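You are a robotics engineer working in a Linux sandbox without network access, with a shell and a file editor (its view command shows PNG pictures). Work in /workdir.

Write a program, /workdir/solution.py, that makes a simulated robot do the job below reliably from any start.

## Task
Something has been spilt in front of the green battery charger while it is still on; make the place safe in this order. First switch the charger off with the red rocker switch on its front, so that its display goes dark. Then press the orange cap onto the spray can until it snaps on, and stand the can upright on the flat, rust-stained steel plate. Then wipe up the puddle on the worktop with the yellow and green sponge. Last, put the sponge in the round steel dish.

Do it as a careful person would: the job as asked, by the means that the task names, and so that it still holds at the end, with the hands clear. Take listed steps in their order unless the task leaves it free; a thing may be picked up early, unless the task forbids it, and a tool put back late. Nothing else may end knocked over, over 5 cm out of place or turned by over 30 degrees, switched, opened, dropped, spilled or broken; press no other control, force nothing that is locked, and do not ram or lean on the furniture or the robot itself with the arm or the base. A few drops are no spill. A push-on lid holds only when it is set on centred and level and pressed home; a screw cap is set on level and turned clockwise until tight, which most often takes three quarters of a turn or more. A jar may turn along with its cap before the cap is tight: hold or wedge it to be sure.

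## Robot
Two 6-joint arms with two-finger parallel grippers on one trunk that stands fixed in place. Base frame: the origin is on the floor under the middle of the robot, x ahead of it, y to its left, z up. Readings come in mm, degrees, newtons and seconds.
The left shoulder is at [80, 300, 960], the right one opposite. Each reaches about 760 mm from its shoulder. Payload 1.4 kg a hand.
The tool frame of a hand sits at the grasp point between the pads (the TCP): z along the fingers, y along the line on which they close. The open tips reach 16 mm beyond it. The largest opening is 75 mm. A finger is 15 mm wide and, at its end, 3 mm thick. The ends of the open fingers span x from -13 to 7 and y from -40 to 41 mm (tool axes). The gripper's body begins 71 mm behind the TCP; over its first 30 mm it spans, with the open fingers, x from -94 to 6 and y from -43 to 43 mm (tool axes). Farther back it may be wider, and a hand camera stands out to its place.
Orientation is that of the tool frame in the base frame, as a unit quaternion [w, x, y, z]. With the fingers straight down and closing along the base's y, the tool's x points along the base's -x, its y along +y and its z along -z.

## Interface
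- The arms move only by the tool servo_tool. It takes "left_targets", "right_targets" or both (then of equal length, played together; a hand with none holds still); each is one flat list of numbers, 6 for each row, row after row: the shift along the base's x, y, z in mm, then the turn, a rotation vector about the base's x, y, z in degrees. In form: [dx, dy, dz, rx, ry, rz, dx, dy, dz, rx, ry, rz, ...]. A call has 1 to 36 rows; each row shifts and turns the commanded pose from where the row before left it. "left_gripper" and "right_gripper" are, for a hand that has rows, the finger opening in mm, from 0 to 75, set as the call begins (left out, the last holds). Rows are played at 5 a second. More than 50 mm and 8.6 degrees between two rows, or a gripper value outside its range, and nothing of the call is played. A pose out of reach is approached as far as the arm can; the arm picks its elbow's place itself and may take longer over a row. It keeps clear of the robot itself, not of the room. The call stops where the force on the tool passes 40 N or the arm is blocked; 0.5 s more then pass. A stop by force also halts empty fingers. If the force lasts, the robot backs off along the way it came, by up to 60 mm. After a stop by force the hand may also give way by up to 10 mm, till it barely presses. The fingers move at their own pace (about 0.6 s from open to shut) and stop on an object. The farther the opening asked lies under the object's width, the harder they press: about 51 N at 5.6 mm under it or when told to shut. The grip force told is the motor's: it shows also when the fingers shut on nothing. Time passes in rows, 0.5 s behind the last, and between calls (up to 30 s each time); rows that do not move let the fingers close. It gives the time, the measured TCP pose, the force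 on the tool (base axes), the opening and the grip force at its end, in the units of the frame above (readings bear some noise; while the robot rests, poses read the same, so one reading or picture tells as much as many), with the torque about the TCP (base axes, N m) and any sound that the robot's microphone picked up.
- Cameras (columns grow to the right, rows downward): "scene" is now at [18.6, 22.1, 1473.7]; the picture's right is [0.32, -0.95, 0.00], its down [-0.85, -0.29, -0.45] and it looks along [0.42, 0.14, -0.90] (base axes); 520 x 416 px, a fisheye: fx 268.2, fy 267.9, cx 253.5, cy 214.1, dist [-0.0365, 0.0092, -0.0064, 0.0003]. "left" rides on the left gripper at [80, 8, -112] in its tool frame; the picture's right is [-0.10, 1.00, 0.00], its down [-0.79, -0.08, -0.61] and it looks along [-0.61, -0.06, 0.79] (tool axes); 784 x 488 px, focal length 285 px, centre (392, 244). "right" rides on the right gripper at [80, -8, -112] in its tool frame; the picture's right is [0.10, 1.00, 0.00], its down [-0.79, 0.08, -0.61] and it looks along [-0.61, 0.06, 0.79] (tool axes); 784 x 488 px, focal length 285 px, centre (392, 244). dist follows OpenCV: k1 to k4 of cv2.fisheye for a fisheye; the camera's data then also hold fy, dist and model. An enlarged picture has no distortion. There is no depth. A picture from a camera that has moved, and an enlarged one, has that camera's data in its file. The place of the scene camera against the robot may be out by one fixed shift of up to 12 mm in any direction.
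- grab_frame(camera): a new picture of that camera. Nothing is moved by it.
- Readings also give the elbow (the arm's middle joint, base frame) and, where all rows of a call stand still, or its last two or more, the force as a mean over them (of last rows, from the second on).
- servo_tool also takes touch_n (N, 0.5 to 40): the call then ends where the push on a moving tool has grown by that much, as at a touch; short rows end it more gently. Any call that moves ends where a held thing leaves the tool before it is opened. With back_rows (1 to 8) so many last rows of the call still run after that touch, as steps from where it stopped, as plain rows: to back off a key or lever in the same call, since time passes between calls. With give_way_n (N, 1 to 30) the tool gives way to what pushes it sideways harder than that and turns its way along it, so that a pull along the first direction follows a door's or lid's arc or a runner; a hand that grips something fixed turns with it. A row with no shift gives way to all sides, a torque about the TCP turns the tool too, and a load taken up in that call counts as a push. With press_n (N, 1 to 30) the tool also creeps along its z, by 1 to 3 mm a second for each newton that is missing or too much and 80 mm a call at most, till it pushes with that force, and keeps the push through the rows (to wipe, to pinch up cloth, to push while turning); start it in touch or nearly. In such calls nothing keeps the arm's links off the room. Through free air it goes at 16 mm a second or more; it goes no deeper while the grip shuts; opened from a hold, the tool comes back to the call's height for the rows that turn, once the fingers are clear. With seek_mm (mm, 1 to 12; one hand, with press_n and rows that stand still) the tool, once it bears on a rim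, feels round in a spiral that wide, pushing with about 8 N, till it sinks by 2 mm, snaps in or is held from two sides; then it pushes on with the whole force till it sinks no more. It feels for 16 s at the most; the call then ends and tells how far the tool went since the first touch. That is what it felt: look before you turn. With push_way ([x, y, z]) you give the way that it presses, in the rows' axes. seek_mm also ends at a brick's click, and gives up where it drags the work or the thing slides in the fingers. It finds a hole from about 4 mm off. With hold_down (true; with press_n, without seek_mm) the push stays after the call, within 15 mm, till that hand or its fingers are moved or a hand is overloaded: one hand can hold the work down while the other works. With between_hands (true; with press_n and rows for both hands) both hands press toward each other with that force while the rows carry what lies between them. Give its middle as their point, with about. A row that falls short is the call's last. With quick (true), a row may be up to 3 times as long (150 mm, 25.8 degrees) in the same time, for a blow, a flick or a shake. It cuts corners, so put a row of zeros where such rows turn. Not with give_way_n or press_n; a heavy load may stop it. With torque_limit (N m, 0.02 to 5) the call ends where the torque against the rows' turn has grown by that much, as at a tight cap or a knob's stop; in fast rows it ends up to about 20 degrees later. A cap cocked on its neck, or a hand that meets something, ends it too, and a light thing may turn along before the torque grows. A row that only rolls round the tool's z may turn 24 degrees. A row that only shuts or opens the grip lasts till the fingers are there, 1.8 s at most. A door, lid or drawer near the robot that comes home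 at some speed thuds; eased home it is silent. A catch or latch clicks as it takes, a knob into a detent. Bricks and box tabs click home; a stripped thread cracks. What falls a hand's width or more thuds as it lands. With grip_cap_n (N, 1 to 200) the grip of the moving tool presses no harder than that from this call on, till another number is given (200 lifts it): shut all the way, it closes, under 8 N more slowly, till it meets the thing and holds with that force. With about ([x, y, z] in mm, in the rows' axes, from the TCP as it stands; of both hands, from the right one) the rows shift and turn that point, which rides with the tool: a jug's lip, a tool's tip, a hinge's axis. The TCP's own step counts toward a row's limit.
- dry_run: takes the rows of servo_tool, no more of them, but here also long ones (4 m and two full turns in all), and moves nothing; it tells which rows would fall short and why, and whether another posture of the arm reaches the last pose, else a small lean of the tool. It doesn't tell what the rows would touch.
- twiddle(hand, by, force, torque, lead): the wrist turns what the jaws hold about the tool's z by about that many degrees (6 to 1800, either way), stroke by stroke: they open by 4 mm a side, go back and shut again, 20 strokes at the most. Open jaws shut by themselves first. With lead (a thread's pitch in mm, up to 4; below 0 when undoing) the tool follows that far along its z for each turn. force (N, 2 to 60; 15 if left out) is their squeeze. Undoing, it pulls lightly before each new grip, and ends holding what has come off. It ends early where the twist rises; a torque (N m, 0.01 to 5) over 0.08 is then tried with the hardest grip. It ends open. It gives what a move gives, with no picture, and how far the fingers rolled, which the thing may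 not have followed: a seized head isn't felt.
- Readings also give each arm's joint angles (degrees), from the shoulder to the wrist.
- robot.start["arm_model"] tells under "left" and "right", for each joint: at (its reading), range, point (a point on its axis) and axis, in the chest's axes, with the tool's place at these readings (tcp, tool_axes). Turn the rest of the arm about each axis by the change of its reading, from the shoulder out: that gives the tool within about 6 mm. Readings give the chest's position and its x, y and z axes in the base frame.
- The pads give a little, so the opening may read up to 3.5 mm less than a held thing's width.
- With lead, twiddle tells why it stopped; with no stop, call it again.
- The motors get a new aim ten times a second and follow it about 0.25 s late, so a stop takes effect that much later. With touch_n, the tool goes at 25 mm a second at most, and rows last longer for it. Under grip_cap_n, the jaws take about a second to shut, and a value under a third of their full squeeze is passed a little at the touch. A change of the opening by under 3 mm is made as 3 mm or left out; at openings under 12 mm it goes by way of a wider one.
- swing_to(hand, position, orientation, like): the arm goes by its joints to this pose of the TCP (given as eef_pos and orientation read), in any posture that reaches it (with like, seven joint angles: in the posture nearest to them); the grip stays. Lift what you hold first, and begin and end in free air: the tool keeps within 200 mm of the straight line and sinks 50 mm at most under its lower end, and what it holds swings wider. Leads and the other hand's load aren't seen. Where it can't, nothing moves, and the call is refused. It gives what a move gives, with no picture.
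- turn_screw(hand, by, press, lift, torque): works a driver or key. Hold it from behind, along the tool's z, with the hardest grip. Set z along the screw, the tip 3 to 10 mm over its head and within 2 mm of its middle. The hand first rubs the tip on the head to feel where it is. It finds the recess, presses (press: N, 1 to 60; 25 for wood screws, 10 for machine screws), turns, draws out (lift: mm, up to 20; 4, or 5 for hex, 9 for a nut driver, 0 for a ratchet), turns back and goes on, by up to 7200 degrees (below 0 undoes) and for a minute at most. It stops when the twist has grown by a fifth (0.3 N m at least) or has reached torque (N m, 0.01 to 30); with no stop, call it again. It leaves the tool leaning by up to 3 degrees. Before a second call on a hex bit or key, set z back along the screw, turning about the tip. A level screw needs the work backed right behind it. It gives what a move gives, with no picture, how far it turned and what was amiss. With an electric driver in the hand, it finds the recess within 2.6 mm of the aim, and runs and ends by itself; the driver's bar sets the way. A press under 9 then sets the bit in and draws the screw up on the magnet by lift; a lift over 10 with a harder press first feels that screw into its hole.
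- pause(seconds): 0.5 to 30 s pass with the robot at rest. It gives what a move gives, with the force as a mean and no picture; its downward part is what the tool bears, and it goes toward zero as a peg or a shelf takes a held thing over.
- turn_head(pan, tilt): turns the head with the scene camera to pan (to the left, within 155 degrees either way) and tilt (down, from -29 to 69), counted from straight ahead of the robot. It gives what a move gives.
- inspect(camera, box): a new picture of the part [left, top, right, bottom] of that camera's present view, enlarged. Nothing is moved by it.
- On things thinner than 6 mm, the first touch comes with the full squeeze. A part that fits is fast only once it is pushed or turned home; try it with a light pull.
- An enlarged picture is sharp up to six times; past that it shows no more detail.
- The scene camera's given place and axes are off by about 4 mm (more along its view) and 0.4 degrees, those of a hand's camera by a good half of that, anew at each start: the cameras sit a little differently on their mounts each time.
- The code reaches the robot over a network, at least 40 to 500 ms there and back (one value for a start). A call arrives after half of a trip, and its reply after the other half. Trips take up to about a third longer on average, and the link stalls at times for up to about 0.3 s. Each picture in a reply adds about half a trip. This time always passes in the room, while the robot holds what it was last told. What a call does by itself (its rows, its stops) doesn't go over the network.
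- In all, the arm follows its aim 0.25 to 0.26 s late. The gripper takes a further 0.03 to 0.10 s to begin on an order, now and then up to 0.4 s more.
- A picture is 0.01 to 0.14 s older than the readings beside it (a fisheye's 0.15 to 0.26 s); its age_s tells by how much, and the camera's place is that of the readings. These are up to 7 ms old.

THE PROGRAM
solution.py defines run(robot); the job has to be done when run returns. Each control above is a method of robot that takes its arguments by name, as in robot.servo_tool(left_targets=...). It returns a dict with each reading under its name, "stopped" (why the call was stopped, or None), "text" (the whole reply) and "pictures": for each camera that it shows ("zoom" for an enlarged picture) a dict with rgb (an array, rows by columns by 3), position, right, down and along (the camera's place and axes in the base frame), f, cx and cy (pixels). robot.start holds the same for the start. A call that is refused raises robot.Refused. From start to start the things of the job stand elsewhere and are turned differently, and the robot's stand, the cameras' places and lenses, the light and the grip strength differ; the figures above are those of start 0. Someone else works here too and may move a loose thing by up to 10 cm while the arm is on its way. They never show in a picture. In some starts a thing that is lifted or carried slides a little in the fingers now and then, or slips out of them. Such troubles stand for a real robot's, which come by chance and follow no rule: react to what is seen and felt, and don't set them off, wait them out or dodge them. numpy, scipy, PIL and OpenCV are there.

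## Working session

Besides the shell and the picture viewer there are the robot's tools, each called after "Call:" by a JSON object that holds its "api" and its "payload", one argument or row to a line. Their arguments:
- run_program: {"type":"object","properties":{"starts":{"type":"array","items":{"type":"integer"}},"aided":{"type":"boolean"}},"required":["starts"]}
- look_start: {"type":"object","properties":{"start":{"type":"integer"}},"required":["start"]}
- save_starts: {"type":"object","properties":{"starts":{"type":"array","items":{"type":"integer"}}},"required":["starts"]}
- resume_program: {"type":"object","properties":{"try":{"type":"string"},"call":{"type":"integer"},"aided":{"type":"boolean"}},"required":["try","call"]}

Start 0 reads:
time: 0.0
left_eef_pos: [305.8, 299.5, 884.8]
left_orientation: [0.0, 0.005, 1.0, 0.003]
left_wrist_force: [-0.3, 0.2, 0.2]
left_wrist_torque: [0.0, -0.01, 0.01]
left_opening: 74.9
left_grip_force: 0.1
left_joint angles: [0.3, 7.9, 0.0, 118.3, 53.8, 90.3, -0.2]
left_elbow: [115.7, 300.0, 1220.8]
right_eef_pos: [306.4, -300.3, 884.2]
right_orientation: [0.002, 0.0, 1.0, 0.003]
right_wrist_force: [-0.1, -0.7, -0.8]
right_wrist_torque: [0.0, -0.02, -0.02]
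right_opening: 74.9
right_grip_force: 0.0
right_joint angles: [-0.2, 8.0, 0.0, 118.3, 53.5, 89.7, -0.3]
right_elbow: [117.0, -299.8, 1221.2]
chest position: [-0.1, -0.2, 960.0]
chest axes: [[1.0, 0.0, 0.0], [0.0, 1.0, 0.0], [0.0, 0.0, 1.0]]
head pan, tilt: [18.9, 63.6]
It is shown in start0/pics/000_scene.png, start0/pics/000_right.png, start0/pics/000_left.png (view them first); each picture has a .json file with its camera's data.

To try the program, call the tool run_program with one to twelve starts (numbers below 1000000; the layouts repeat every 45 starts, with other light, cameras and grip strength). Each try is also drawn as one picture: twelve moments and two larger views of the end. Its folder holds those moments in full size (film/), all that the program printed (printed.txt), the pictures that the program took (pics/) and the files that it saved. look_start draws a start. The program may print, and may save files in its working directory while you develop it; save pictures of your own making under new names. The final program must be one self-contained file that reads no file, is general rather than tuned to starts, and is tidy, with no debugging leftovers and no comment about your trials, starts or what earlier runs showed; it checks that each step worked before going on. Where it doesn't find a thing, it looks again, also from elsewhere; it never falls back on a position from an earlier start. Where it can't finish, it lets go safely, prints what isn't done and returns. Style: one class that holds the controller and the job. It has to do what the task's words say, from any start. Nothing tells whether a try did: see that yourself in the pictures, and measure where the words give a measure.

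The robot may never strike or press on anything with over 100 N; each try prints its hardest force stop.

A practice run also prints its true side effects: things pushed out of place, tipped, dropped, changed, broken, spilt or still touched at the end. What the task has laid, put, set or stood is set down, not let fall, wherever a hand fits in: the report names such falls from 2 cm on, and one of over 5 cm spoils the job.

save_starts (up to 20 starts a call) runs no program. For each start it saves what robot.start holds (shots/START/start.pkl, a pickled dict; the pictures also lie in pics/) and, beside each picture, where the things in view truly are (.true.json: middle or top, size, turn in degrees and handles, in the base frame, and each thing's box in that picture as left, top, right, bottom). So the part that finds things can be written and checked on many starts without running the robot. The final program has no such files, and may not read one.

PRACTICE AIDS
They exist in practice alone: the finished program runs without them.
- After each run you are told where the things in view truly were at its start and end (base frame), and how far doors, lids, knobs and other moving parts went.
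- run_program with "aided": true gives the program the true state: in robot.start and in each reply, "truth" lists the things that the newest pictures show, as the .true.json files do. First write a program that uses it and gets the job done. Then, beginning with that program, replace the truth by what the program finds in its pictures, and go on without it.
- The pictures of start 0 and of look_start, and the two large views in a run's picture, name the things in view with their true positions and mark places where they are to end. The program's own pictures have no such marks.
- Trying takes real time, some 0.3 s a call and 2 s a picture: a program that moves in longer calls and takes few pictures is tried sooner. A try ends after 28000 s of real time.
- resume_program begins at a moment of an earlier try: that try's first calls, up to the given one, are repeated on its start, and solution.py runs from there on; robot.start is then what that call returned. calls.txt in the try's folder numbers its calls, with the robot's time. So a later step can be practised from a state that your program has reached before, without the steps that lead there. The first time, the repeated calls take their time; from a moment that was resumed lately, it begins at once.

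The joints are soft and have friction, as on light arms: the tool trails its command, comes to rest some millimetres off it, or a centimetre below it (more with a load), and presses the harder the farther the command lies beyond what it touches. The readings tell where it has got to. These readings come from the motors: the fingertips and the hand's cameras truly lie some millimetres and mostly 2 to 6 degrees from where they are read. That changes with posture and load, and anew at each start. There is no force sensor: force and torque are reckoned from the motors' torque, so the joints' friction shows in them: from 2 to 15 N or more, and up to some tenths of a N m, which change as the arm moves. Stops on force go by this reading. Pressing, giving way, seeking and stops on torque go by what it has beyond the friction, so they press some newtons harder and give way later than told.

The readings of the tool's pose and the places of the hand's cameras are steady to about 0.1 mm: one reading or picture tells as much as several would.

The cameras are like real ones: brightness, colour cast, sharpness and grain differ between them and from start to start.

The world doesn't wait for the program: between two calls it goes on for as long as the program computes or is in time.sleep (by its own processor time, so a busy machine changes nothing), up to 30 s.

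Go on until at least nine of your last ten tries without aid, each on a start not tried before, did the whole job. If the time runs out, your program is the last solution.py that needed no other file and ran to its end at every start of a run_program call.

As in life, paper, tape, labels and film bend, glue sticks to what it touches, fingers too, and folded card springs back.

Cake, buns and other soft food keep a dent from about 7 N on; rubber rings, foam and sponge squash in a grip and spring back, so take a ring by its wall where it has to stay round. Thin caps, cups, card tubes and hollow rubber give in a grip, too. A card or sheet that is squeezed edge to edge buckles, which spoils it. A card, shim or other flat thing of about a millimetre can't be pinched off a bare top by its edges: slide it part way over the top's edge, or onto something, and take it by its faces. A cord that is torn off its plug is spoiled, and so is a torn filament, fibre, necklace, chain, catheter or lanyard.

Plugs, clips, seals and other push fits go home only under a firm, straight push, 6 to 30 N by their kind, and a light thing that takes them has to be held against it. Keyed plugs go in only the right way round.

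```bash
cd /workdir; ls -laR . | head -50; cat start0/pics/*.json; nproc; free -g; python3 -c "import cv2, numpy, scipy; print(cv2.__version__, numpy.__version__, scipy.__version__)"; pip list 2>/dev/null
```

```text
.:
total 16
drwxr-xr-x  4 agent agent 4096 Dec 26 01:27 .
drwxr-xr-x 22 root  root  4096 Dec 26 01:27 ..
drwxr-xr-x  2 agent agent 4096 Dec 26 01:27 pics
drwxr-xr-x  3 agent agent 4096 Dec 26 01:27 start0

./pics:
total 8
drwxr-xr-x 2 agent agent 4096 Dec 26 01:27 .
drwxr-xr-x 4 agent agent 4096 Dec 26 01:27 ..

./start0:
total 12
drwxr-xr-x 3 agent agent 4096 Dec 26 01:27 .
drwxr-xr-x 4 agent agent 4096 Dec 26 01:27 ..
drwxr-xr-x 2 agent agent 4096 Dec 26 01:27 pics

./start0/pics:
total 1244
drwxr-xr-x 2 agent agent   4096 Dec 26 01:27 .
drwxr-xr-x 3 agent agent   4096 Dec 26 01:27 ..
-rw-r--r-- 1 agent agent    195 Jan  1  1970 000_left.json
-rw-r--r-- 1 agent agent 468024 Jan  1  1970 000_left.png
-rw-r--r-- 1 agent agent    196 Jan  1  1970 000_right.json
-rw-r--r-- 1 agent agent 471315 Jan  1  1970 000_right.png
-rw-r--r-- 1 agent agent    270 Jan  1  1970 000_scene.json
-rw-r--r-- 1 agent agent 305518 Jan  1  1970 000_scene.png
{"position": [226.4, 308.4, 998.1], "right": [0.1067, 0.9943, 0.0044], "down": [0.7862, -0.087, 0.6119], "along": [0.6088, -0.0618, -0.7909], "f": 284.7, "cx": 392.0, "cy": 244.0, "age_s": 0.041}{"position": [226.8, -308.3, 995.7], "right": [-0.0979, 0.9952, 0.0047], "down": [0.7851, 0.0743, 0.6148], "along": [0.6115, 0.0639, -0.7887], "f": 284.7, "cx": 392.0, "cy": 244.0, "age_s": 0.043}{"position": [18.6, 22.1, 1473.7], "right": [0.3243, -0.9459, 0.0], "down": [-0.847, -0.2904, -0.4453], "along": [0.4212, 0.1444, -0.8954], "f": 268.2, "cx": 253.5, "cy": 214.1, "fy": 267.9, "dist": [-0.0365, 0.0092, -0.0064, 0.0003], "model":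 "fisheye", "age_s": 0.231}2
               total        used        free      shared  buff/cache   available
Mem:               3           0           3           0           0           3
Swap:              0           0           0
4.12.0 2.3.5 1.16.1
```

View /workdir/start0/pics/000_scene.png

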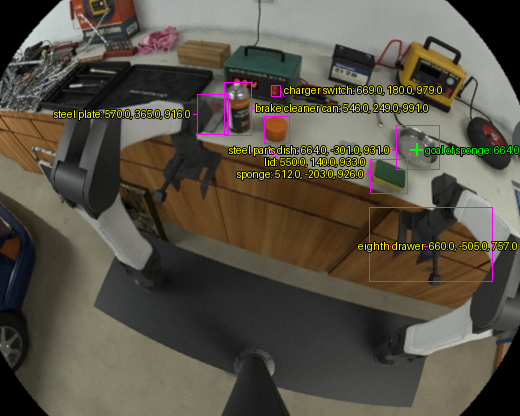

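View /workdir/start0/pics/000_left.png

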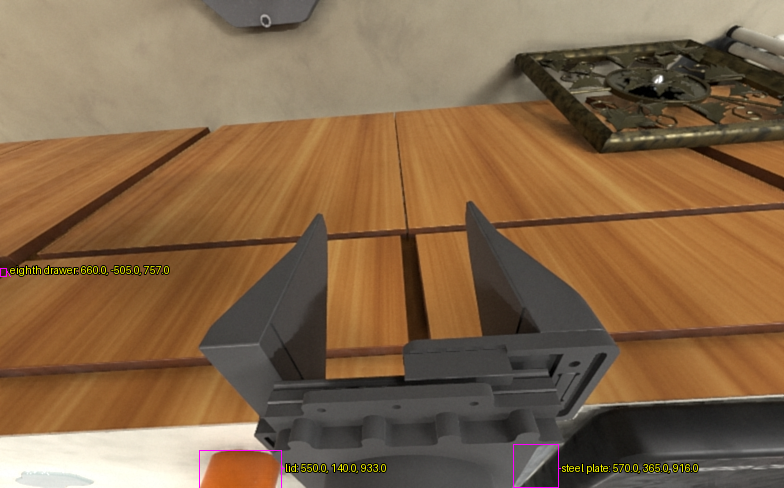

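View /workdir/start0/pics/000_right.png

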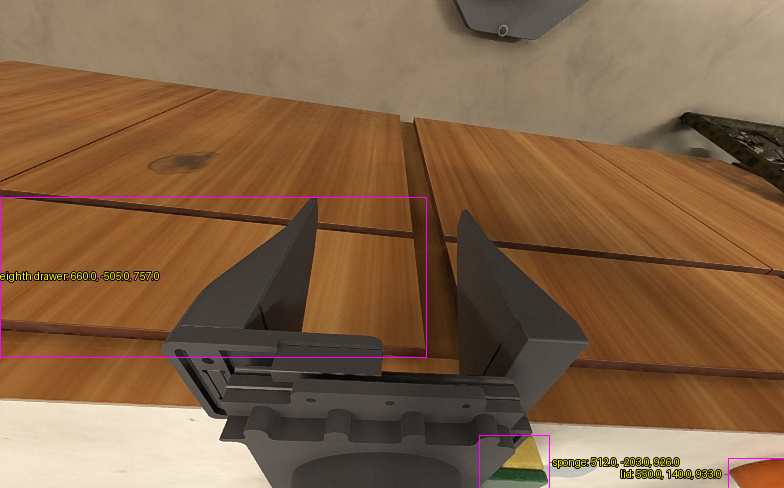

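Call:
{"api": "save_starts", "payload": {
  "starts": [0,1,2,3,4,5,6,7,8,9,10,11,12,13,14,15,16,17,18,19]
}}

```text
shots/0: start.pkl, pics/000_scene.true.json, pics/000_right.true.json, pics/000_left.true.json
shots/1: start.pkl, pics/000_scene.true.json, pics/000_right.true.json, pics/000_left.true.json
shots/2: start.pkl, pics/000_scene.true.json, pics/000_right.true.json, pics/000_left.true.json
shots/3: start.pkl, pics/000_scene.true.json, pics/000_right.true.json, pics/000_left.true.json
shots/4: start.pkl, pics/000_scene.true.json, pics/000_right.true.json, pics/000_left.true.json
shots/5: start.pkl, pics/000_scene.true.json, pics/000_right.true.json, pics/000_left.true.json
shots/6: start.pkl, pics/000_scene.true.json, pics/000_right.true.json, pics/000_left.true.json
shots/7: start.pkl, pics/000_scene.true.json, pics/000_right.true.json, pics/000_left.true.json
shots/8: start.pkl, pics/000_scene.true.json, pics/000_right.true.json, pics/000_left.true.json
shots/9: start.pkl, pics/000_scene.true.json, pics/000_right.true.json, pics/000_left.true.json
shots/10: start.pkl, pics/000_scene.true.json, pics/000_right.true.json, pics/000_left.true.json
shots/11: start.pkl, pics/000_scene.true.json, pics/000_right.true.json, pics/000_left.true.json
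shots/12: start.pkl, pics/000_scene.true.json, pics/000_right.true.json, pics/000_left.true.json
shots/13: start.pkl, pics/000_scene.true.json, pics/000_right.true.json, pics/000_left.true.json
shots/14: start.pkl, pics/000_scene.true.json, pics/000_right.true.json, pics/000_left.true.json
shots/15: start.pkl, pics/000_scene.true.json, pics/000_right.true.json, pics/000_left.true.json
shots/16: start.pkl, pics/000_scene.true.json, pics/000_right.true.json, pics/000_left.true.json
shots/17: start.pkl, pics/000_scene.true.json, pics/000_right.true.json, pics/000_left.true.json
shots/18: start.pkl, pics/000_scene.true.json, pics/000_right.true.json, pics/000_left.true.json
shots/19: start.pkl, pics/000_scene.true.json, pics/000_right.true.json, pics/000_left.true.json
```

Call:
{"api": "look_start", "payload": {
  "start": 1
}}

```text
time: 0.0
left_eef_pos: [393.7, 299.9, 890.1]
left_orientation: [-0.008, 0.005, 1.0, 0.004]
left_wrist_force: [-0.4, -0.3, -0.7]
left_wrist_torque: [0.0, 0.04, 0.01]
left_opening: 75.0
left_grip_force: 0.1
left_joint angles: [0.3, 26.6, 0.0, 92.4, 61.9, 90.5, -0.3]
left_elbow: [198.0, 299.1, 1195.9]
right_eef_pos: [306.0, -302.4, 884.2]
right_orientation: [0.001, 0.0, 1.0, -0.003]
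right_wrist_force: [1.5, -0.7, -0.4]
right_wrist_torque: [-0.02, -0.02, 0.0]
right_opening: 75.0
right_grip_force: 0.1
right_joint angles: [-0.3, 8.0, 0.0, 118.4, 53.5, 90.4, -0.3]
right_elbow: [117.1, -300.0, 1221.1]
chest position: [-0.1, 0.2, 960.0]
chest axes: [[1.0, 0.0, 0.0], [0.0, 1.0, 0.0], [0.0, 0.0, 1.0]]
head pan, tilt: [19.6, 59.9]
pictures: runs/002_start1/pics/000_scene.png, runs/002_start1/pics/000_right.png, runs/002_start1/pics/000_left.png
```

Call:
{"api": "save_starts", "payload": {
  "starts": [20,21,22,23,24,25,26,27,28,29,30,31,32,33,34,35,36,37,38,39]
}}

```text
shots/20: start.pkl, pics/000_scene.true.json, pics/000_right.true.json, pics/000_left.true.json
shots/21: start.pkl, pics/000_scene.true.json, pics/000_right.true.json, pics/000_left.true.json
shots/22: start.pkl, pics/000_scene.true.json, pics/000_right.true.json, pics/000_left.true.json
shots/23: start.pkl, pics/000_scene.true.json, pics/000_right.true.json, pics/000_left.true.json
shots/24: start.pkl, pics/000_scene.true.json, pics/000_right.true.json, pics/000_left.true.json
shots/25: start.pkl, pics/000_scene.true.json, pics/000_right.true.json, pics/000_left.true.json
shots/26: start.pkl, pics/000_scene.true.json, pics/000_right.true.json, pics/000_left.true.json
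shots/27: start.pkl, pics/000_scene.true.json, pics/000_right.true.json, pics/000_left.true.json
shots/28: start.pkl, pics/000_scene.true.json, pics/000_right.true.json, pics/000_left.true.json
shots/29: start.pkl, pics/000_scene.true.json, pics/000_right.true.json, pics/000_left.true.json
shots/30: start.pkl, pics/000_scene.true.json, pics/000_right.true.json, pics/000_left.true.json
shots/31: start.pkl, pics/000_scene.true.json, pics/000_right.true.json, pics/000_left.true.json
shots/32: start.pkl, pics/000_scene.true.json, pics/000_right.true.json, pics/000_left.true.json
shots/33: start.pkl, pics/000_scene.true.json, pics/000_right.true.json, pics/000_left.true.json
shots/34: start.pkl, pics/000_scene.true.json, pics/000_right.true.json, pics/000_left.true.json
shots/35: start.pkl, pics/000_scene.true.json, pics/000_right.true.json, pics/000_left.true.json
shots/36: start.pkl, pics/000_scene.true.json, pics/000_right.true.json, pics/000_left.true.json
shots/37: start.pkl, pics/000_scene.true.json, pics/000_right.true.json, pics/000_left.true.json
shots/38: start.pkl, pics/000_scene.true.json, pics/000_right.true.json, pics/000_left.true.json
shots/39: start.pkl, pics/000_scene.true.json, pics/000_right.true.json, pics/000_left.true.json
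```

```bash
cd /workdir; ls -R shots/0 runs; cat shots/0/pics/000_scene.true.json; python3 -c "
import pickle
s=pickle.load(open('shots/0/start.pkl','rb'))
for k,v in s.items():
    if k=='pictures':
        for c,p in v.items(): print(c,{a:(b if a!='rgb' else b.shape) for a,b in p.items()})
    else: print(k,repr(v))
"
```

```text
runs:
002_start1

runs/002_start1:
pics

runs/002_start1/pics:
000_left.json
000_left.png
000_right.json
000_right.png
000_scene.json
000_scene.png

shots/0:
pics
start.pkl

shots/0/pics:
000_left.json
000_left.png
000_left.true.json
000_right.json
000_right.png
000_right.true.json
000_scene.json
000_scene.png
000_scene.true.json
{"time_s": 0.0, "things": [{"name": "charger switch", "centre": [669.0, 180.0, 979.0], "handles": [[665.0, 180.0, 980.0]], "moves": "turns", "axis": [0.0, 1.0, 0.0], "pivot": [674.0, 180.0, 978.0], "now": 12.0, "shut_open": [-12.0, 12.0], "box": [271, 85, 280, 96]}, {"name": "brake cleaner can", "centre": [546.0, 249.0, 991.0], "size": [66.0, 66.0, 162.0], "yaw": -34.0, "tilt": 0, "foot_top_z": [910.0, 1071.0], "box": [224, 82, 251, 135]}, {"name": "steel plate", "centre": [570.0, 365.0, 916.0], "size": [150.0, 110.0, 12.0], "yaw": 0.0, "tilt": 0, "foot_top_z": [910.0, 922.0], "box": [197, 94, 228, 134]}, {"name": "sponge", "centre": [512.0, -203.0, 926.0], "corners": [[545.0, -160.0, 939.0], [485.0, -156.0, 913.0], [479.0, -246.0, 913.0], [539.0, -250.0, 927.0]], "top_z": 942.0, "box": [370, 159, 407, 193]}, {"name": "steel parts dish", "centre": [664.0, -301.0, 931.0], "size": [150.0, 146.0, 42.0], "yaw": -100.0, "tilt": 0, "foot_top_z": [910.0, 952.0], "box": [396, 125, 439, 169]}, {"name": "lid", "centre": [550.0, 140.0, 933.0], "size": [66.0, 66.0, 46.0], "yaw": -90.0, "tilt": 0, "foot_top_z": [910.0, 955.0], "box":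 [264, 116, 289, 143]}, {"name": "eighth drawer", "centre": [660.0, -505.0, 757.0], "handles": [[456.0, -505.0, 700.0]], "moves": "slides", "axis": [-1.0, 0.0, 0.0], "now": 0.0, "shut_open": [0.0, 420.0], "box": [369, 207, 492, 281]}]}stopped None
text 'time: 0.0\nleft_eef_pos: [305.8, 299.5, 884.8]\nleft_orientation: [0.0, 0.005, 1.0, 0.003]\nleft_wrist_force: [-0.3, 0.2, 0.2]\nleft_wrist_torque: [0.0, -0.01, 0.01]\nleft_opening: 74.9\nleft_grip_force: 0.1\nleft_joint angles: [0.3, 7.9, 0.0, 118.3, 53.8, 90.3, -0.2]\nleft_elbow: [115.7, 300.0, 1220.8]\nright_eef_pos: [306.4, -300.3, 884.2]\nright_orientation: [0.002, 0.0, 1.0, 0.003]\nright_wrist_force: [-0.1, -0.7, -0.8]\nright_wrist_torque: [0.0, -0.02, -0.02]\nright_opening: 74.9\nright_grip_force: 0.0\nright_joint angles: [-0.2, 8.0, 0.0, 118.3, 53.5, 89.7, -0.3]\nright_elbow: [117.0, -299.8, 1221.2]\nchest position: [-0.1, -0.2, 960.0]\nchest axes: [[1.0, 0.0, 0.0], [0.0, 1.0, 0.0], [0.0, 0.0, 1.0]]\nhead pan, tilt: [18.9, 63.6]'
time 0.0
left_eef_pos [305.8, 299.5, 884.8]
left_orientation [0.0, 0.005, 1.0, 0.003]
left_wrist_force [-0.3, 0.2, 0.2]
left_wrist_torque [0.0, -0.01, 0.01]
left_opening 74.9
left_grip_force 0.1
left_joint angles [0.3, 7.9, 0.0, 118.3, 53.8, 90.3, -0.2]
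left_elbow [115.7, 300.0, 1220.8]
right_eef_pos [306.4, -300.3, 884.2]
right_orientation [0.002, 0.0, 1.0, 0.003]
right_wrist_force [-0.1, -0.7, -0.8]
right_wrist_torque [0.0, -0.02, -0.02]
right_opening 74.9
right_grip_force 0.0
right_joint angles [-0.2, 8.0, 0.0, 118.3, 53.5, 89.7, -0.3]
right_elbow [117.0, -299.8, 1221.2]
chest position [-0.1, -0.2, 960.0]
chest axes [[1.0, 0.0, 0.0], [0.0, 1.0, 0.0], [0.0, 0.0, 1.0]]
head pan, tilt [18.9, 63.6]
scene {'position': array([  18.6,   22.1, 1473.7]), 'right': array([ 0.3243, -0.9459,  0.    ]), 'down': array([-0.847 , -0.2904, -0.4453]), 'along': array([ 0.4212,  0.1444, -0.8954]), 'f': 268.2, 'cx': 253.5, 'cy': 214.1, 'fy': 267.9, 'dist': array([-0.0365,  0.0092, -0.0064,  0.0003]), 'model': 'fisheye', 'age_s': 0.231, 'rgb': (416, 520, 3)}
right {'position': array([ 226.8, -308.3,  995.7]), 'right': array([-0.0979,  0.9952,  0.0047]), 'down': array([0.7851, 0.0743, 0.6148]), 'along': array([ 0.6115,  0.0639, -0.7887]), 'f': 284.7, 'cx': 392.0, 'cy': 244.0, 'age_s': 0.043, 'rgb': (488, 784, 3)}
left {'position': array([226.4, 308.4, 998.1]), 'right': array([0.1067, 0.9943, 0.0044]), 'down': array([ 0.7862, -0.087 ,  0.6119]), 'along': array([ 0.6088, -0.0618, -0.7909]), 'f': 284.7, 'cx': 392.0, 'cy': 244.0, 'age_s': 0.041, 'rgb': (488, 784, 3)}
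arm_model {'left': {'at': [0.33, 7.92, 0.0, 118.27, 53.78, 90.29, -0.22], 'range': [[-148.0, 173.0], [-88.0, 118.0], [0.0, 0.0], [2.0, 175.0], [-88.0, 88.0], [2.0, 178.0], [-118.0, 118.0]], 'point': [[60.0, 300.0, -40.9], [80.0, 299.9, 0.0], [80.0, 299.9, 0.0], [116.4, 299.6, 261.5], [349.5, 298.3, 165.2], [389.1, 298.1, 91.3], [349.6, 298.5, 55.9]], 'axis': [[0.0, 0.0, -1.0], [0.0058, 1.0, 0.0], [0.0, 0.0, 0.0], [0.0058, 1.0, 0.0], [0.0058, 1.0, 0.0], [1.0, -0.0058, 0.0006], [-0.0006, -0.0051, 1.0]], 'slides': [False, False, False, False, False, False, False], 'tcp': [305.7, 299.6, -75.1], 'tool_axes': [[-1.0, 0.0097, -0.0005], [0.0097, 0.9999, 0.0051], [0.0006, 0.0051, -1.0]]}, 'right': {'at': [-0.24, 8.0, 0.0, 118.31, 53.5, 89.68, -0.25], 'range': [[-148.0, 173.0], [-88.0, 118.0], [0.0, 0.0], [2.0, 175.0], [-88.0, 88.0], [2.0, 178.0], [-118.0, 118.0]], 'point': [[60.0, -300.0, -40.9], [80.0, -300.1, 0.0], [80.0, -300.1, 0.0], [116.7, -300.2, 261.4], [349.7, -301.2, 164.7], [389.4, -301.4, 90.8], [350.1, -301.0, 55.4]], 'axis': [[0.0, 0.0, 1.0], [0.0042, 1.0, 0.0], [0.0, 0.0, 0.0], [0.0042, 1.0, 0.0], [0.0042, 1.0, 0.0], [-1.0, 0.0042, -0.0033], [0.0033, 0.0056, -1.0]], 'slides': [False, False, False, False, False, False, False], 'tcp': [306.5, -300.3, -75.8], 'tool_axes': [[-1.0, -0.0002, -0.0033], [-0.0002, 1.0, 0.0056], [0.0033, 0.0056, -1.0]]}}
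```

Call:
{"api": "save_starts", "payload": {
  "starts": [40,41,42,43,44,45,46,47,48,49,50,51,52,53,54,55,56,57,58,59]
}}

```text
shots/40: start.pkl, pics/000_scene.true.json, pics/000_right.true.json, pics/000_left.true.json
shots/41: start.pkl, pics/000_scene.true.json, pics/000_right.true.json, pics/000_left.true.json
shots/42: start.pkl, pics/000_scene.true.json, pics/000_right.true.json, pics/000_left.true.json
shots/43: start.pkl, pics/000_scene.true.json, pics/000_right.true.json, pics/000_left.true.json
shots/44: start.pkl, pics/000_scene.true.json, pics/000_right.true.json, pics/000_left.true.json
shots/45: start.pkl, pics/000_scene.true.json, pics/000_right.true.json, pics/000_left.true.json
shots/46: start.pkl, pics/000_scene.true.json, pics/000_right.true.json, pics/000_left.true.json
shots/47: start.pkl, pics/000_scene.true.json, pics/000_right.true.json, pics/000_left.true.json
shots/48: start.pkl, pics/000_scene.true.json, pics/000_right.true.json, pics/000_left.true.json
shots/49: start.pkl, pics/000_scene.true.json, pics/000_right.true.json, pics/000_left.true.json
shots/50: start.pkl, pics/000_scene.true.json, pics/000_right.true.json, pics/000_left.true.json
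shots/51: start.pkl, pics/000_scene.true.json, pics/000_right.true.json, pics/000_left.true.json
shots/52: start.pkl, pics/000_scene.true.json, pics/000_right.true.json, pics/000_left.true.json
shots/53: start.pkl, pics/000_scene.true.json, pics/000_right.true.json, pics/000_left.true.json
shots/54: start.pkl, pics/000_scene.true.json, pics/000_right.true.json, pics/000_left.true.json
shots/55: start.pkl, pics/000_scene.true.json, pics/000_right.true.json, pics/000_left.true.json
shots/56: start.pkl, pics/000_scene.true.json, pics/000_right.true.json, pics/000_left.true.json
shots/57: start.pkl, pics/000_scene.true.json, pics/000_right.true.json, pics/000_left.true.json
shots/58: start.pkl, pics/000_scene.true.json, pics/000_right.true.json, pics/000_left.true.json
shots/59: start.pkl, pics/000_scene.true.json, pics/000_right.true.json, pics/000_left.true.json
```

```bash
cd /workdir; cat > tab.py <<'E'
import json,pickle,sys
for i in range(0,48):
    try: t=json.load(open(f'shots/{i}/pics/000_scene.true.json'))['things']
    except: continue
    s=pickle.load(open(f'shots/{i}/start.pkl','rb'))
    d={x['name']:x for x in t}
    o=f'{i:2d} '
    for n,k in [('charger switch','sw'),('brake cleaner can','can'),('lid','lid'),('steel plate','pl'),('sponge','sp'),('steel parts dish','dish')]:
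        x=d.pop(n,None)
        o+=f'{k} '+(','.join(f'{v:4.0f}' for v in x['centre']) if x else '---')+(f" y{x['yaw']:.0f}" if x and k=='pl' else '')+(f" ax{x['axis'][0]:.2f}" if x and k=='sw' else '')+'|'
    print(o,[round(v) for v in s['left_eef_pos']],[round(v) for v in s['right_eef_pos']],s['head pan, tilt'],len(d))
E
python3 tab.py
```

```text
 0 sw  669, 180, 979 ax0.00|can  546, 249, 991|lid  550, 140, 933|pl  570, 365, 916 y0|sp  512,-203, 926|dish  664,-301, 931| [306, 300, 885] [306, -300, 884] [18.9, 63.6] 1
 1 sw  669, 180, 979 ax0.00|can  560, 242, 991|lid  550, 140, 933|pl  540, 380, 916 y-1|sp  510,-319, 926|dish  660,-280, 931| [394, 300, 890] [306, -302, 884] [19.6, 59.9] 8
 2 sw  719, 180, 979 ax0.00|can  656, 230, 991|lid  600, 140, 933|pl  620, 365, 916 y0|sp  565,-226, 926|dish  642,-363, 931| [397, 303, 885] [397, -300, 884] [-14.4, 24.8] 7
 3 sw  719, 180, 979 ax0.00|can  649, 251, 991|lid  600, 140, 933|pl  620, 365, 916 y0|sp  546,-320, 926|dish  687,-293, 931| [393, 301, 890] [398, -300, 884] [-9.3, 21.8] 7
 4 sw  669, 180, 979 ax0.00|can  523, 253, 991|lid  550, 140, 933|pl  570, 365, 916 y0|sp  519,-225, 926|dish  681,-305, 931| [245, 314, 876] [398, -298, 887] [-5.2, 56.1] 4
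 5 sw  669, 180, 979 ax0.00|can  544, 231, 991|lid  550, 140, 933|pl  560, 356, 916 y-11|sp  505,-207, 926|dish  665,-378, 931| [241, 314, 873] [402, -301, 888] [0.1, 66.3] 3
 6 sw  669, 130, 979 ax0.00|can  501, 175, 991|lid  550,  90, 933|pl  570, 315, 916 y0|sp  574,-253, 926|dish  576,-410, 931| [398, 300, 885] [397, -302, 884] [15.9, 29.1] 9
 7 sw  619, 130, 979 ax0.00|can  524, 200, 991|lid  500,  90, 933|pl  528, 327, 916 y179|sp  458,-275, 926|dish  525,-417, 931| [306, 300, 885] [306, -299, 884] [7.5, 65.4] 7
 8 sw  669, 180, 979 ax0.00|can  598, 240, 991|lid  550, 140, 933|pl  570, 365, 916 y0|sp  505,-228, 926|dish  594,-357, 931| [399, 301, 886] [308, -301, 885] [-12.4, 60.8] 8
 9 sw  669, 130, 979 ax0.00|can  587, 190, 991|lid  550,  90, 933|pl  547, 318, 916 y-173|sp  566,-275, 926|dish  634,-440, 931| [396, 299, 885] [397, -303, 884] [2.0, 49.8] 9
10 sw  619, 180, 979 ax0.00|can  457, 236, 991|lid  500, 140, 933|pl  520, 365, 916 y0|sp  540,-207, 926|dish  547,-361, 931| [307, 300, 885] [307, -300, 884] [-6.1, 53.3] 7
11 sw  669, 130, 979 ax0.00|can  502, 204, 991|lid  550,  90, 933|pl  570, 315, 916 y0|sp  606,-261, 926|dish  612,-424, 931| [399, 303, 886] [398, -300, 885] [16.2, 33.9] 10
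12 sw  669, 230, 979 ax0.00|can  511, 286, 991|lid  550, 190, 933|pl  570, 415, 916 y0|sp  506,-172, 926|dish  665,-269, 931| [306, 302, 885] [398, -303, 885] [-4.0, 56.7] 4
13 sw  669, 180, 979 ax0.00|can  559, 248, 991|lid  550, 140, 933|pl  570, 365, 916 y0|sp  493,-257, 926|dish  655,-326, 931| [306, 300, 884] [305, -300, 884] [5.5, 31.8] 1
14 sw  669, 130, 979 ax0.00|can  553, 181, 991|lid  550,  90, 933|pl  570, 315, 916 y0|sp  528,-247, 926|dish  634,-416, 931| [397, 298, 885] [306, -300, 884] [-1.2, 39.0] 6
15 sw  719, 180, 979 ax0.00|can  619, 261, 991|lid  600, 140, 933|pl  591, 374, 916 y176|sp  575,-263, 926|dish  711,-317, 931| [398, 298, 885] [398, -300, 884] [5.1, 24.7] 6
16 sw  719, 130, 979 ax0.00|can  563, 204, 991|lid  600,  90, 933|pl  620, 315, 916 y0|sp  578,-299, 926|dish  715,-356, 931| [398, 298, 885] [397, -301, 884] [6.0, 44.5] 5
17 sw  669, 230, 979 ax0.00|can  619, 291, 991|lid  550, 190, 933|pl  570, 415, 916 y0|sp  533,-204, 926|dish  667,-273, 931| [399, 302, 886] [398, -300, 884] [13.8, 34.5] 10
18 sw  619, 130, 979 ax0.00|can  547, 173, 991|lid  500,  90, 933|pl  526, 317, 916 y-179|sp  584,-261, 926|dish  572,-413, 931| [303, 300, 888] [306, -299, 884] [12.1, 51.5] 7
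19 sw  669, 130, 979 ax0.00|can  570, 184, 991|lid  550,  90, 933|pl  570, 315, 916 y0|sp  535,-265, 926|dish  621,-428, 931| [242, 313, 874] [398, -299, 885] [5.3, 45.1] 3
20 sw  669, 180, 979 ax0.00|can  554, 231, 991|lid  550, 140, 933|pl  570, 365, 916 y0|sp  518,-276, 926|dish  660,-280, 931| [398, 300, 886] [308, -301, 885] [7.8, 25.4] 7
21 sw  719, 180, 979 ax0.00|can  626, 240, 991|lid  600, 140, 933|pl  620, 365, 916 y0|sp  555,-202, 926|dish  710,-340, 931| [399, 300, 886] [398, -300, 884] [-5.1, 66.2] 7
22 sw  619, 180, 979 ax0.00|can  571, 238, 991|lid  500, 140, 933|pl  516, 375, 916 y2|sp  582,-204, 926|dish  527,-360, 931| [306, 300, 885] [307, -300, 885] [-9.4, 68.8] 7
23 sw  669, 180, 979 ax0.00|can  507, 232, 991|lid  550, 140, 933|pl  570, 365, 916 y0|sp  515,-325, 926|dish  660,-280, 931| [303, 301, 889] [307, -299, 884] [0.0, 52.6] 1
24 sw  669, 180, 979 ax0.00|can  547, 240, 991|lid  550, 140, 933|pl  570, 365, 916 y0|sp  517,-231, 926|dish  660,-280, 931| [305, 302, 884] [306, -300, 884] [4.5, 43.6] 1
25 sw  619, 180, 979 ax0.00|can  552, 255, 991|lid  500, 140, 933|pl  520, 365, 916 y0|sp  460,-276, 926|dish  610,-280, 931| [242, 314, 875] [312, -299, 889] [18.7, 60.8] 1
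26 sw  619, 180, 979 ax0.00|can  540, 258, 991|lid  500, 140, 933|pl  488, 379, 916 y-1|sp  533,-220, 926|dish  606,-357, 931| [304, 300, 886] [306, -300, 884] [8.4, 24.0] 7
27 sw  719, 180, 979 ax0.00|can  652, 247, 991|lid  600, 140, 933|pl  620, 365, 916 y0|sp  695,-236, 926|dish  675,-390, 931| [399, 301, 885] [397, -298, 884] [3.1, 35.9] 6
28 sw  669, 230, 979 ax0.00|can  602, 285, 991|lid  550, 190, 933|pl  526, 415, 916 y-9|sp  636,-168, 926|dish  613,-311, 931| [397, 301, 885] [396, -298, 884] [7.2, 62.1] 10
29 sw  669, 180, 979 ax0.00|can  592, 223, 991|lid  550, 140, 933|pl  570, 365, 916 y0|sp  505,-302, 926|dish  660,-280, 931| [399, 299, 886] [305, -299, 884] [-7.2, 65.4] 8
30 sw  669, 180, 979 ax0.00|can  588, 236, 991|lid  550, 140, 933|pl  550, 369, 916 y-5|sp  519,-221, 926|dish  660,-280, 931| [398, 302, 886] [308, -300, 885] [13.4, 30.4] 8
31 sw  669, 180, 979 ax0.00|can  507, 239, 991|lid  550, 140, 933|pl  570, 365, 916 y0|sp  530,-220, 926|dish  615,-363, 931| [308, 300, 885] [308, -300, 885] [-4.4, 46.0] 1
32 sw  669, 180, 979 ax0.00|can  510, 221, 991|lid  550, 140, 933|pl  560, 339, 916 y1|sp  611,-200, 926|dish  625,-403, 931| [305, 302, 887] [398, -300, 885] [14.0, 59.3] 4
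33 sw  619, 180, 979 ax0.00|can  562, 241, 991|lid  500, 140, 933|pl  520, 365, 916 y0|sp  485,-329, 926|dish  610,-280, 931| [302, 298, 889] [303, -300, 885] [-14.2, 41.8] 7
34 sw  669, 180, 979 ax0.00|can  576, 246, 991|lid  550, 140, 933|pl  570, 365, 916 y0|sp  502,-238, 926|dish  650,-357, 931| [397, 301, 885] [308, -300, 885] [8.6, 32.2] 8
35 sw  719, 230, 979 ax0.00|can  667, 284, 991|lid  600, 190, 933|pl  620, 415, 916 y0|sp  544,-125, 926|dish  590,-281, 931| [398, 303, 886] [397, -301, 884] [11.9, 63.7] 5
36 sw  619, 180, 979 ax0.00|can  541, 259, 991|lid  500, 140, 933|pl  520, 365, 916 y0|sp  462,-217, 926|dish  610,-280, 931| [307, 300, 885] [303, -299, 884] [1.2, 67.5] 7
37 sw  669, 180, 979 ax0.00|can  586, 254, 991|lid  550, 140, 933|pl  553, 362, 916 y5|sp  570,-177, 926|dish  648,-359, 931| [400, 304, 886] [398, -300, 884] [13.5, 59.3] 10
38 sw  669, 180, 979 ax0.00|can  594, 240, 991|lid  550, 140, 933|pl  570, 373, 916 y4|sp  503,-195, 926|dish  639,-377, 931| [399, 297, 886] [399, -303, 884] [1.6, 66.5] 10
39 sw  619, 130, 979 ax0.00|can  545, 177, 991|lid  500,  90, 933|pl  520, 315, 916 y0|sp  473,-359, 926|dish  610,-330, 931| [306, 300, 885] [305, -300, 884] [-9.4, 42.7] 7
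40 sw  719, 230, 979 ax0.00|can  658, 299, 991|lid  600, 190, 933|pl  620, 415, 916 y0|sp  570,-209, 926|dish  711,-354, 931| [398, 302, 885] [398, -299, 884] [10.9, 32.2] 4
41 sw  719, 180, 979 ax0.00|can  615, 235, 991|lid  600, 140, 933|pl  620, 365, 916 y0|sp  571,-195, 926|dish  686,-347, 931| [397, 298, 886] [398, -303, 884] [13.8, 52.9] 7
42 sw  719, 180, 979 ax0.00|can  585, 248, 991|lid  600, 140, 933|pl  620, 365, 916 y0|sp  566,-246, 926|dish  710,-280, 931| [397, 300, 884] [397, -301, 884] [-6.3, 62.8] 7
43 sw  719, 180, 979 ax0.00|can  561, 261, 991|lid  600, 140, 933|pl  620, 365, 916 y0|sp  545,-323, 926|dish  714,-304, 931| [308, 299, 886] [399, -303, 884] [19.6, 63.8] 1
44 sw  719, 180, 979 ax0.00|can  561, 252, 991|lid  600, 140, 933|pl  620, 365, 916 y0|sp  551,-305, 926|dish  710,-280, 931| [388, 222, 885] [399, -301, 884] [7.4, 60.4] 5
45 sw  669, 180, 979 ax0.00|can  546, 249, 991|lid  550, 140, 933|pl  570, 365, 916 y0|sp  512,-203, 926|dish  664,-301, 931| [306, 302, 884] [306, -300, 884] [-3.7, 62.3] 1
46 sw  669, 180, 979 ax0.00|can  560, 242, 991|lid  550, 140, 933|pl  540, 380, 916 y-1|sp  510,-319, 926|dish  660,-280, 931| [394, 300, 890] [306, -301, 884] [9.7, 62.8] 8
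47 sw  719, 180, 979 ax0.00|can  656, 230, 991|lid  600, 140, 933|pl  620, 365, 916 y0|sp  565,-226, 926|dish  642,-363, 931| [397, 303, 885] [397, -300, 884] [10.0, 61.4] 7
```

```bash
cd /workdir; mkdir -p v; cat > mont.py <<'E'
import cv2,numpy as np,sys
def mont(files,cols,out,scale=1.0,crop=None):
    ims=[]
    for f in files:
        im=cv2.imread(f) if isinstance(f,str) else f
        if crop: im=im[crop[1]:crop[3],crop[0]:crop[2]]
        if scale!=1: im=cv2.resize(im,None,fx=scale,fy=scale,interpolation=cv2.INTER_CUBIC if scale>1 else cv2.INTER_AREA)
        ims.append(im)
    H=max(i.shape[0] for i in ims);W=max(i.shape[1] for i in ims)
    rows=(len(ims)+cols-1)//cols
    M=np.zeros((rows*H,cols*W,3),np.uint8)
    for k,im in enumerate(ims):
        M[k//cols*H:k//cols*H+im.shape[0],k%cols*W:k%cols*W+im.shape[1]]=im
    cv2.imwrite(out,M)
if __name__=='__main__':
    mont(sys.argv[4:],int(sys.argv[2]),sys.argv[1],float(sys.argv[3]))
E
python3 mont.py v/m1.png 3 1 shots/{2,3,6,9,13,14,16,18,22}/pics/000_scene.png; python3 mont.py v/m2.png 1 3 shots/24/pics/000_scene.png; cat shots/9/pics/000_scene.true.json
```

```text
{"time_s": 0.0, "things": [{"name": "charger switch", "centre": [669.0, 130.0, 979.0], "handles": [[665.0, 130.0, 980.0]], "moves": "turns", "axis": [0.0, 1.0, 0.0], "pivot": [674.0, 130.0, 978.0], "now": 12.0, "shut_open": [-12.0, 12.0], "box": [215, 159, 223, 169]}, {"name": "brake cleaner can", "centre": [587.0, 190.0, 991.0], "size": [66.0, 66.0, 162.0], "yaw": -106.0, "tilt": 0, "foot_top_z": [910.0, 1071.0], "box": [179, 154, 209, 206]}, {"name": "steel plate", "centre": [547.0, 318.0, 916.0], "size": [150.0, 110.0, 12.0], "yaw": -173.0, "tilt": 0, "foot_top_z": [910.0, 922.0], "box": [146, 186, 176, 212]}, {"name": "sponge", "centre": [566.0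, -275.0, 926.0], "corners": [[611.0, -245.0, 913.0], [555.0, -222.0, 927.0], [521.0, -305.0, 939.0], [577.0, -328.0, 913.0]], "top_z": 942.0, "box": [334, 190, 367, 217]}, {"name": "steel parts dish", "centre": [634.0, -440.0, 931.0], "size": [150.0, 146.0, 42.0], "yaw": -7.0, "tilt": 0, "foot_top_z": [910.0, 952.0], "box": [374, 169, 399, 176]}, {"name": "lid", "centre": [550.0, 90.0, 933.0], "size": [66.0, 66.0, 46.0], "yaw": -90.0, "tilt": 0, "foot_top_z": [910.0, 955.0], "box": [217, 190, 240, 217]}, {"name": "socket case lid", "centre": [621.0, 584.0, 920.0], "handles": [[614.0, 390.0, 940.0]], "moves": "turns", "axis": [-1.0, 0.03, 0.0], "pivot": [628.0, 786.0, 951.0], "now": -0.0, "shut_open": [180.0, 0.0], "box": [52, 150, 156, 229]}, {"name": "sixth drawer", "centre": [660.0, 530.0, 757.0], "handles": [[456.0, 530.0, 700.0]], "moves": "slides", "axis": [-1.0, 0.0, 0.0], "now": 0.0, "shut_open": [0.0, 420.0], "box": [59, 232, 179, 269]}, {"name": "battery charger", "centre": [750.0, 190.0, 997.0], "size": [220.0, 150.0, 173.0], "yaw": -90.0, "tilt": 0, "foot_top_z": [910.0, 1083.0], "handles": [[750.0, 190.0, 1075.0]], "box": [163, 121, 239, 178]}, {"name": "eighth drawer", "centre": [660.0, -555.0, 757.0], "handles": [[456.0, -555.0, 700.0]], "moves": "slides", "axis": [-1.0, 0.0, 0.0], "now": 0.0, "shut_open": [0.0, 420.0], "box": [344, 239, 461, 276]}, {"name": "black charger lead", "centre": [780.0, 186.0, 915.0], "corners": [[803.0, 43.0, 927.0], [875.0, 300.0, 913.0], [727.0, 321.0, 913.0], [735.0, 34.0, 919.0]], "top_z": 933.0, "box": [167, 151, 251, 169]}, {"name": "red charger lead", "centre": [767.0, 137.0, 921.0], "corners": [[816.0, 46.0, 928.0], [781.0, 287.0, 913.0], [736.0, 276.0, 913.0], [754.0, 47.0, 937.0]], "top_z": 960.0, "box": [238, 145, 252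, 165]}, {"name": "seventh drawer", "centre": [660.0, -1.0, 757.0], "handles": [[456.0, -1.0, 700.0]], "moves": "slides", "axis": [-1.0, 0.0, 0.0], "now": 0.0, "shut_open": [0.0, 420.0], "box": [173, 241, 347, 273]}, {"name": "13 mm wrench", "centre": [816.0, -210.0, 914.0], "size": [183.0, 27.0, 7.0], "yaw": 10.0, "tilt": 0, "foot_top_z": [910.0, 917.0], "box": [309, 141, 328, 172]}, {"name": "air chuck", "centre": [775.0, -542.0, 919.0], "size": [26.0, 20.0, 55.0], "yaw": -180.0, "tilt": 90, "foot_top_z": [905.0, 933.0], "box": [393, 163, 407, 171]}]}
```

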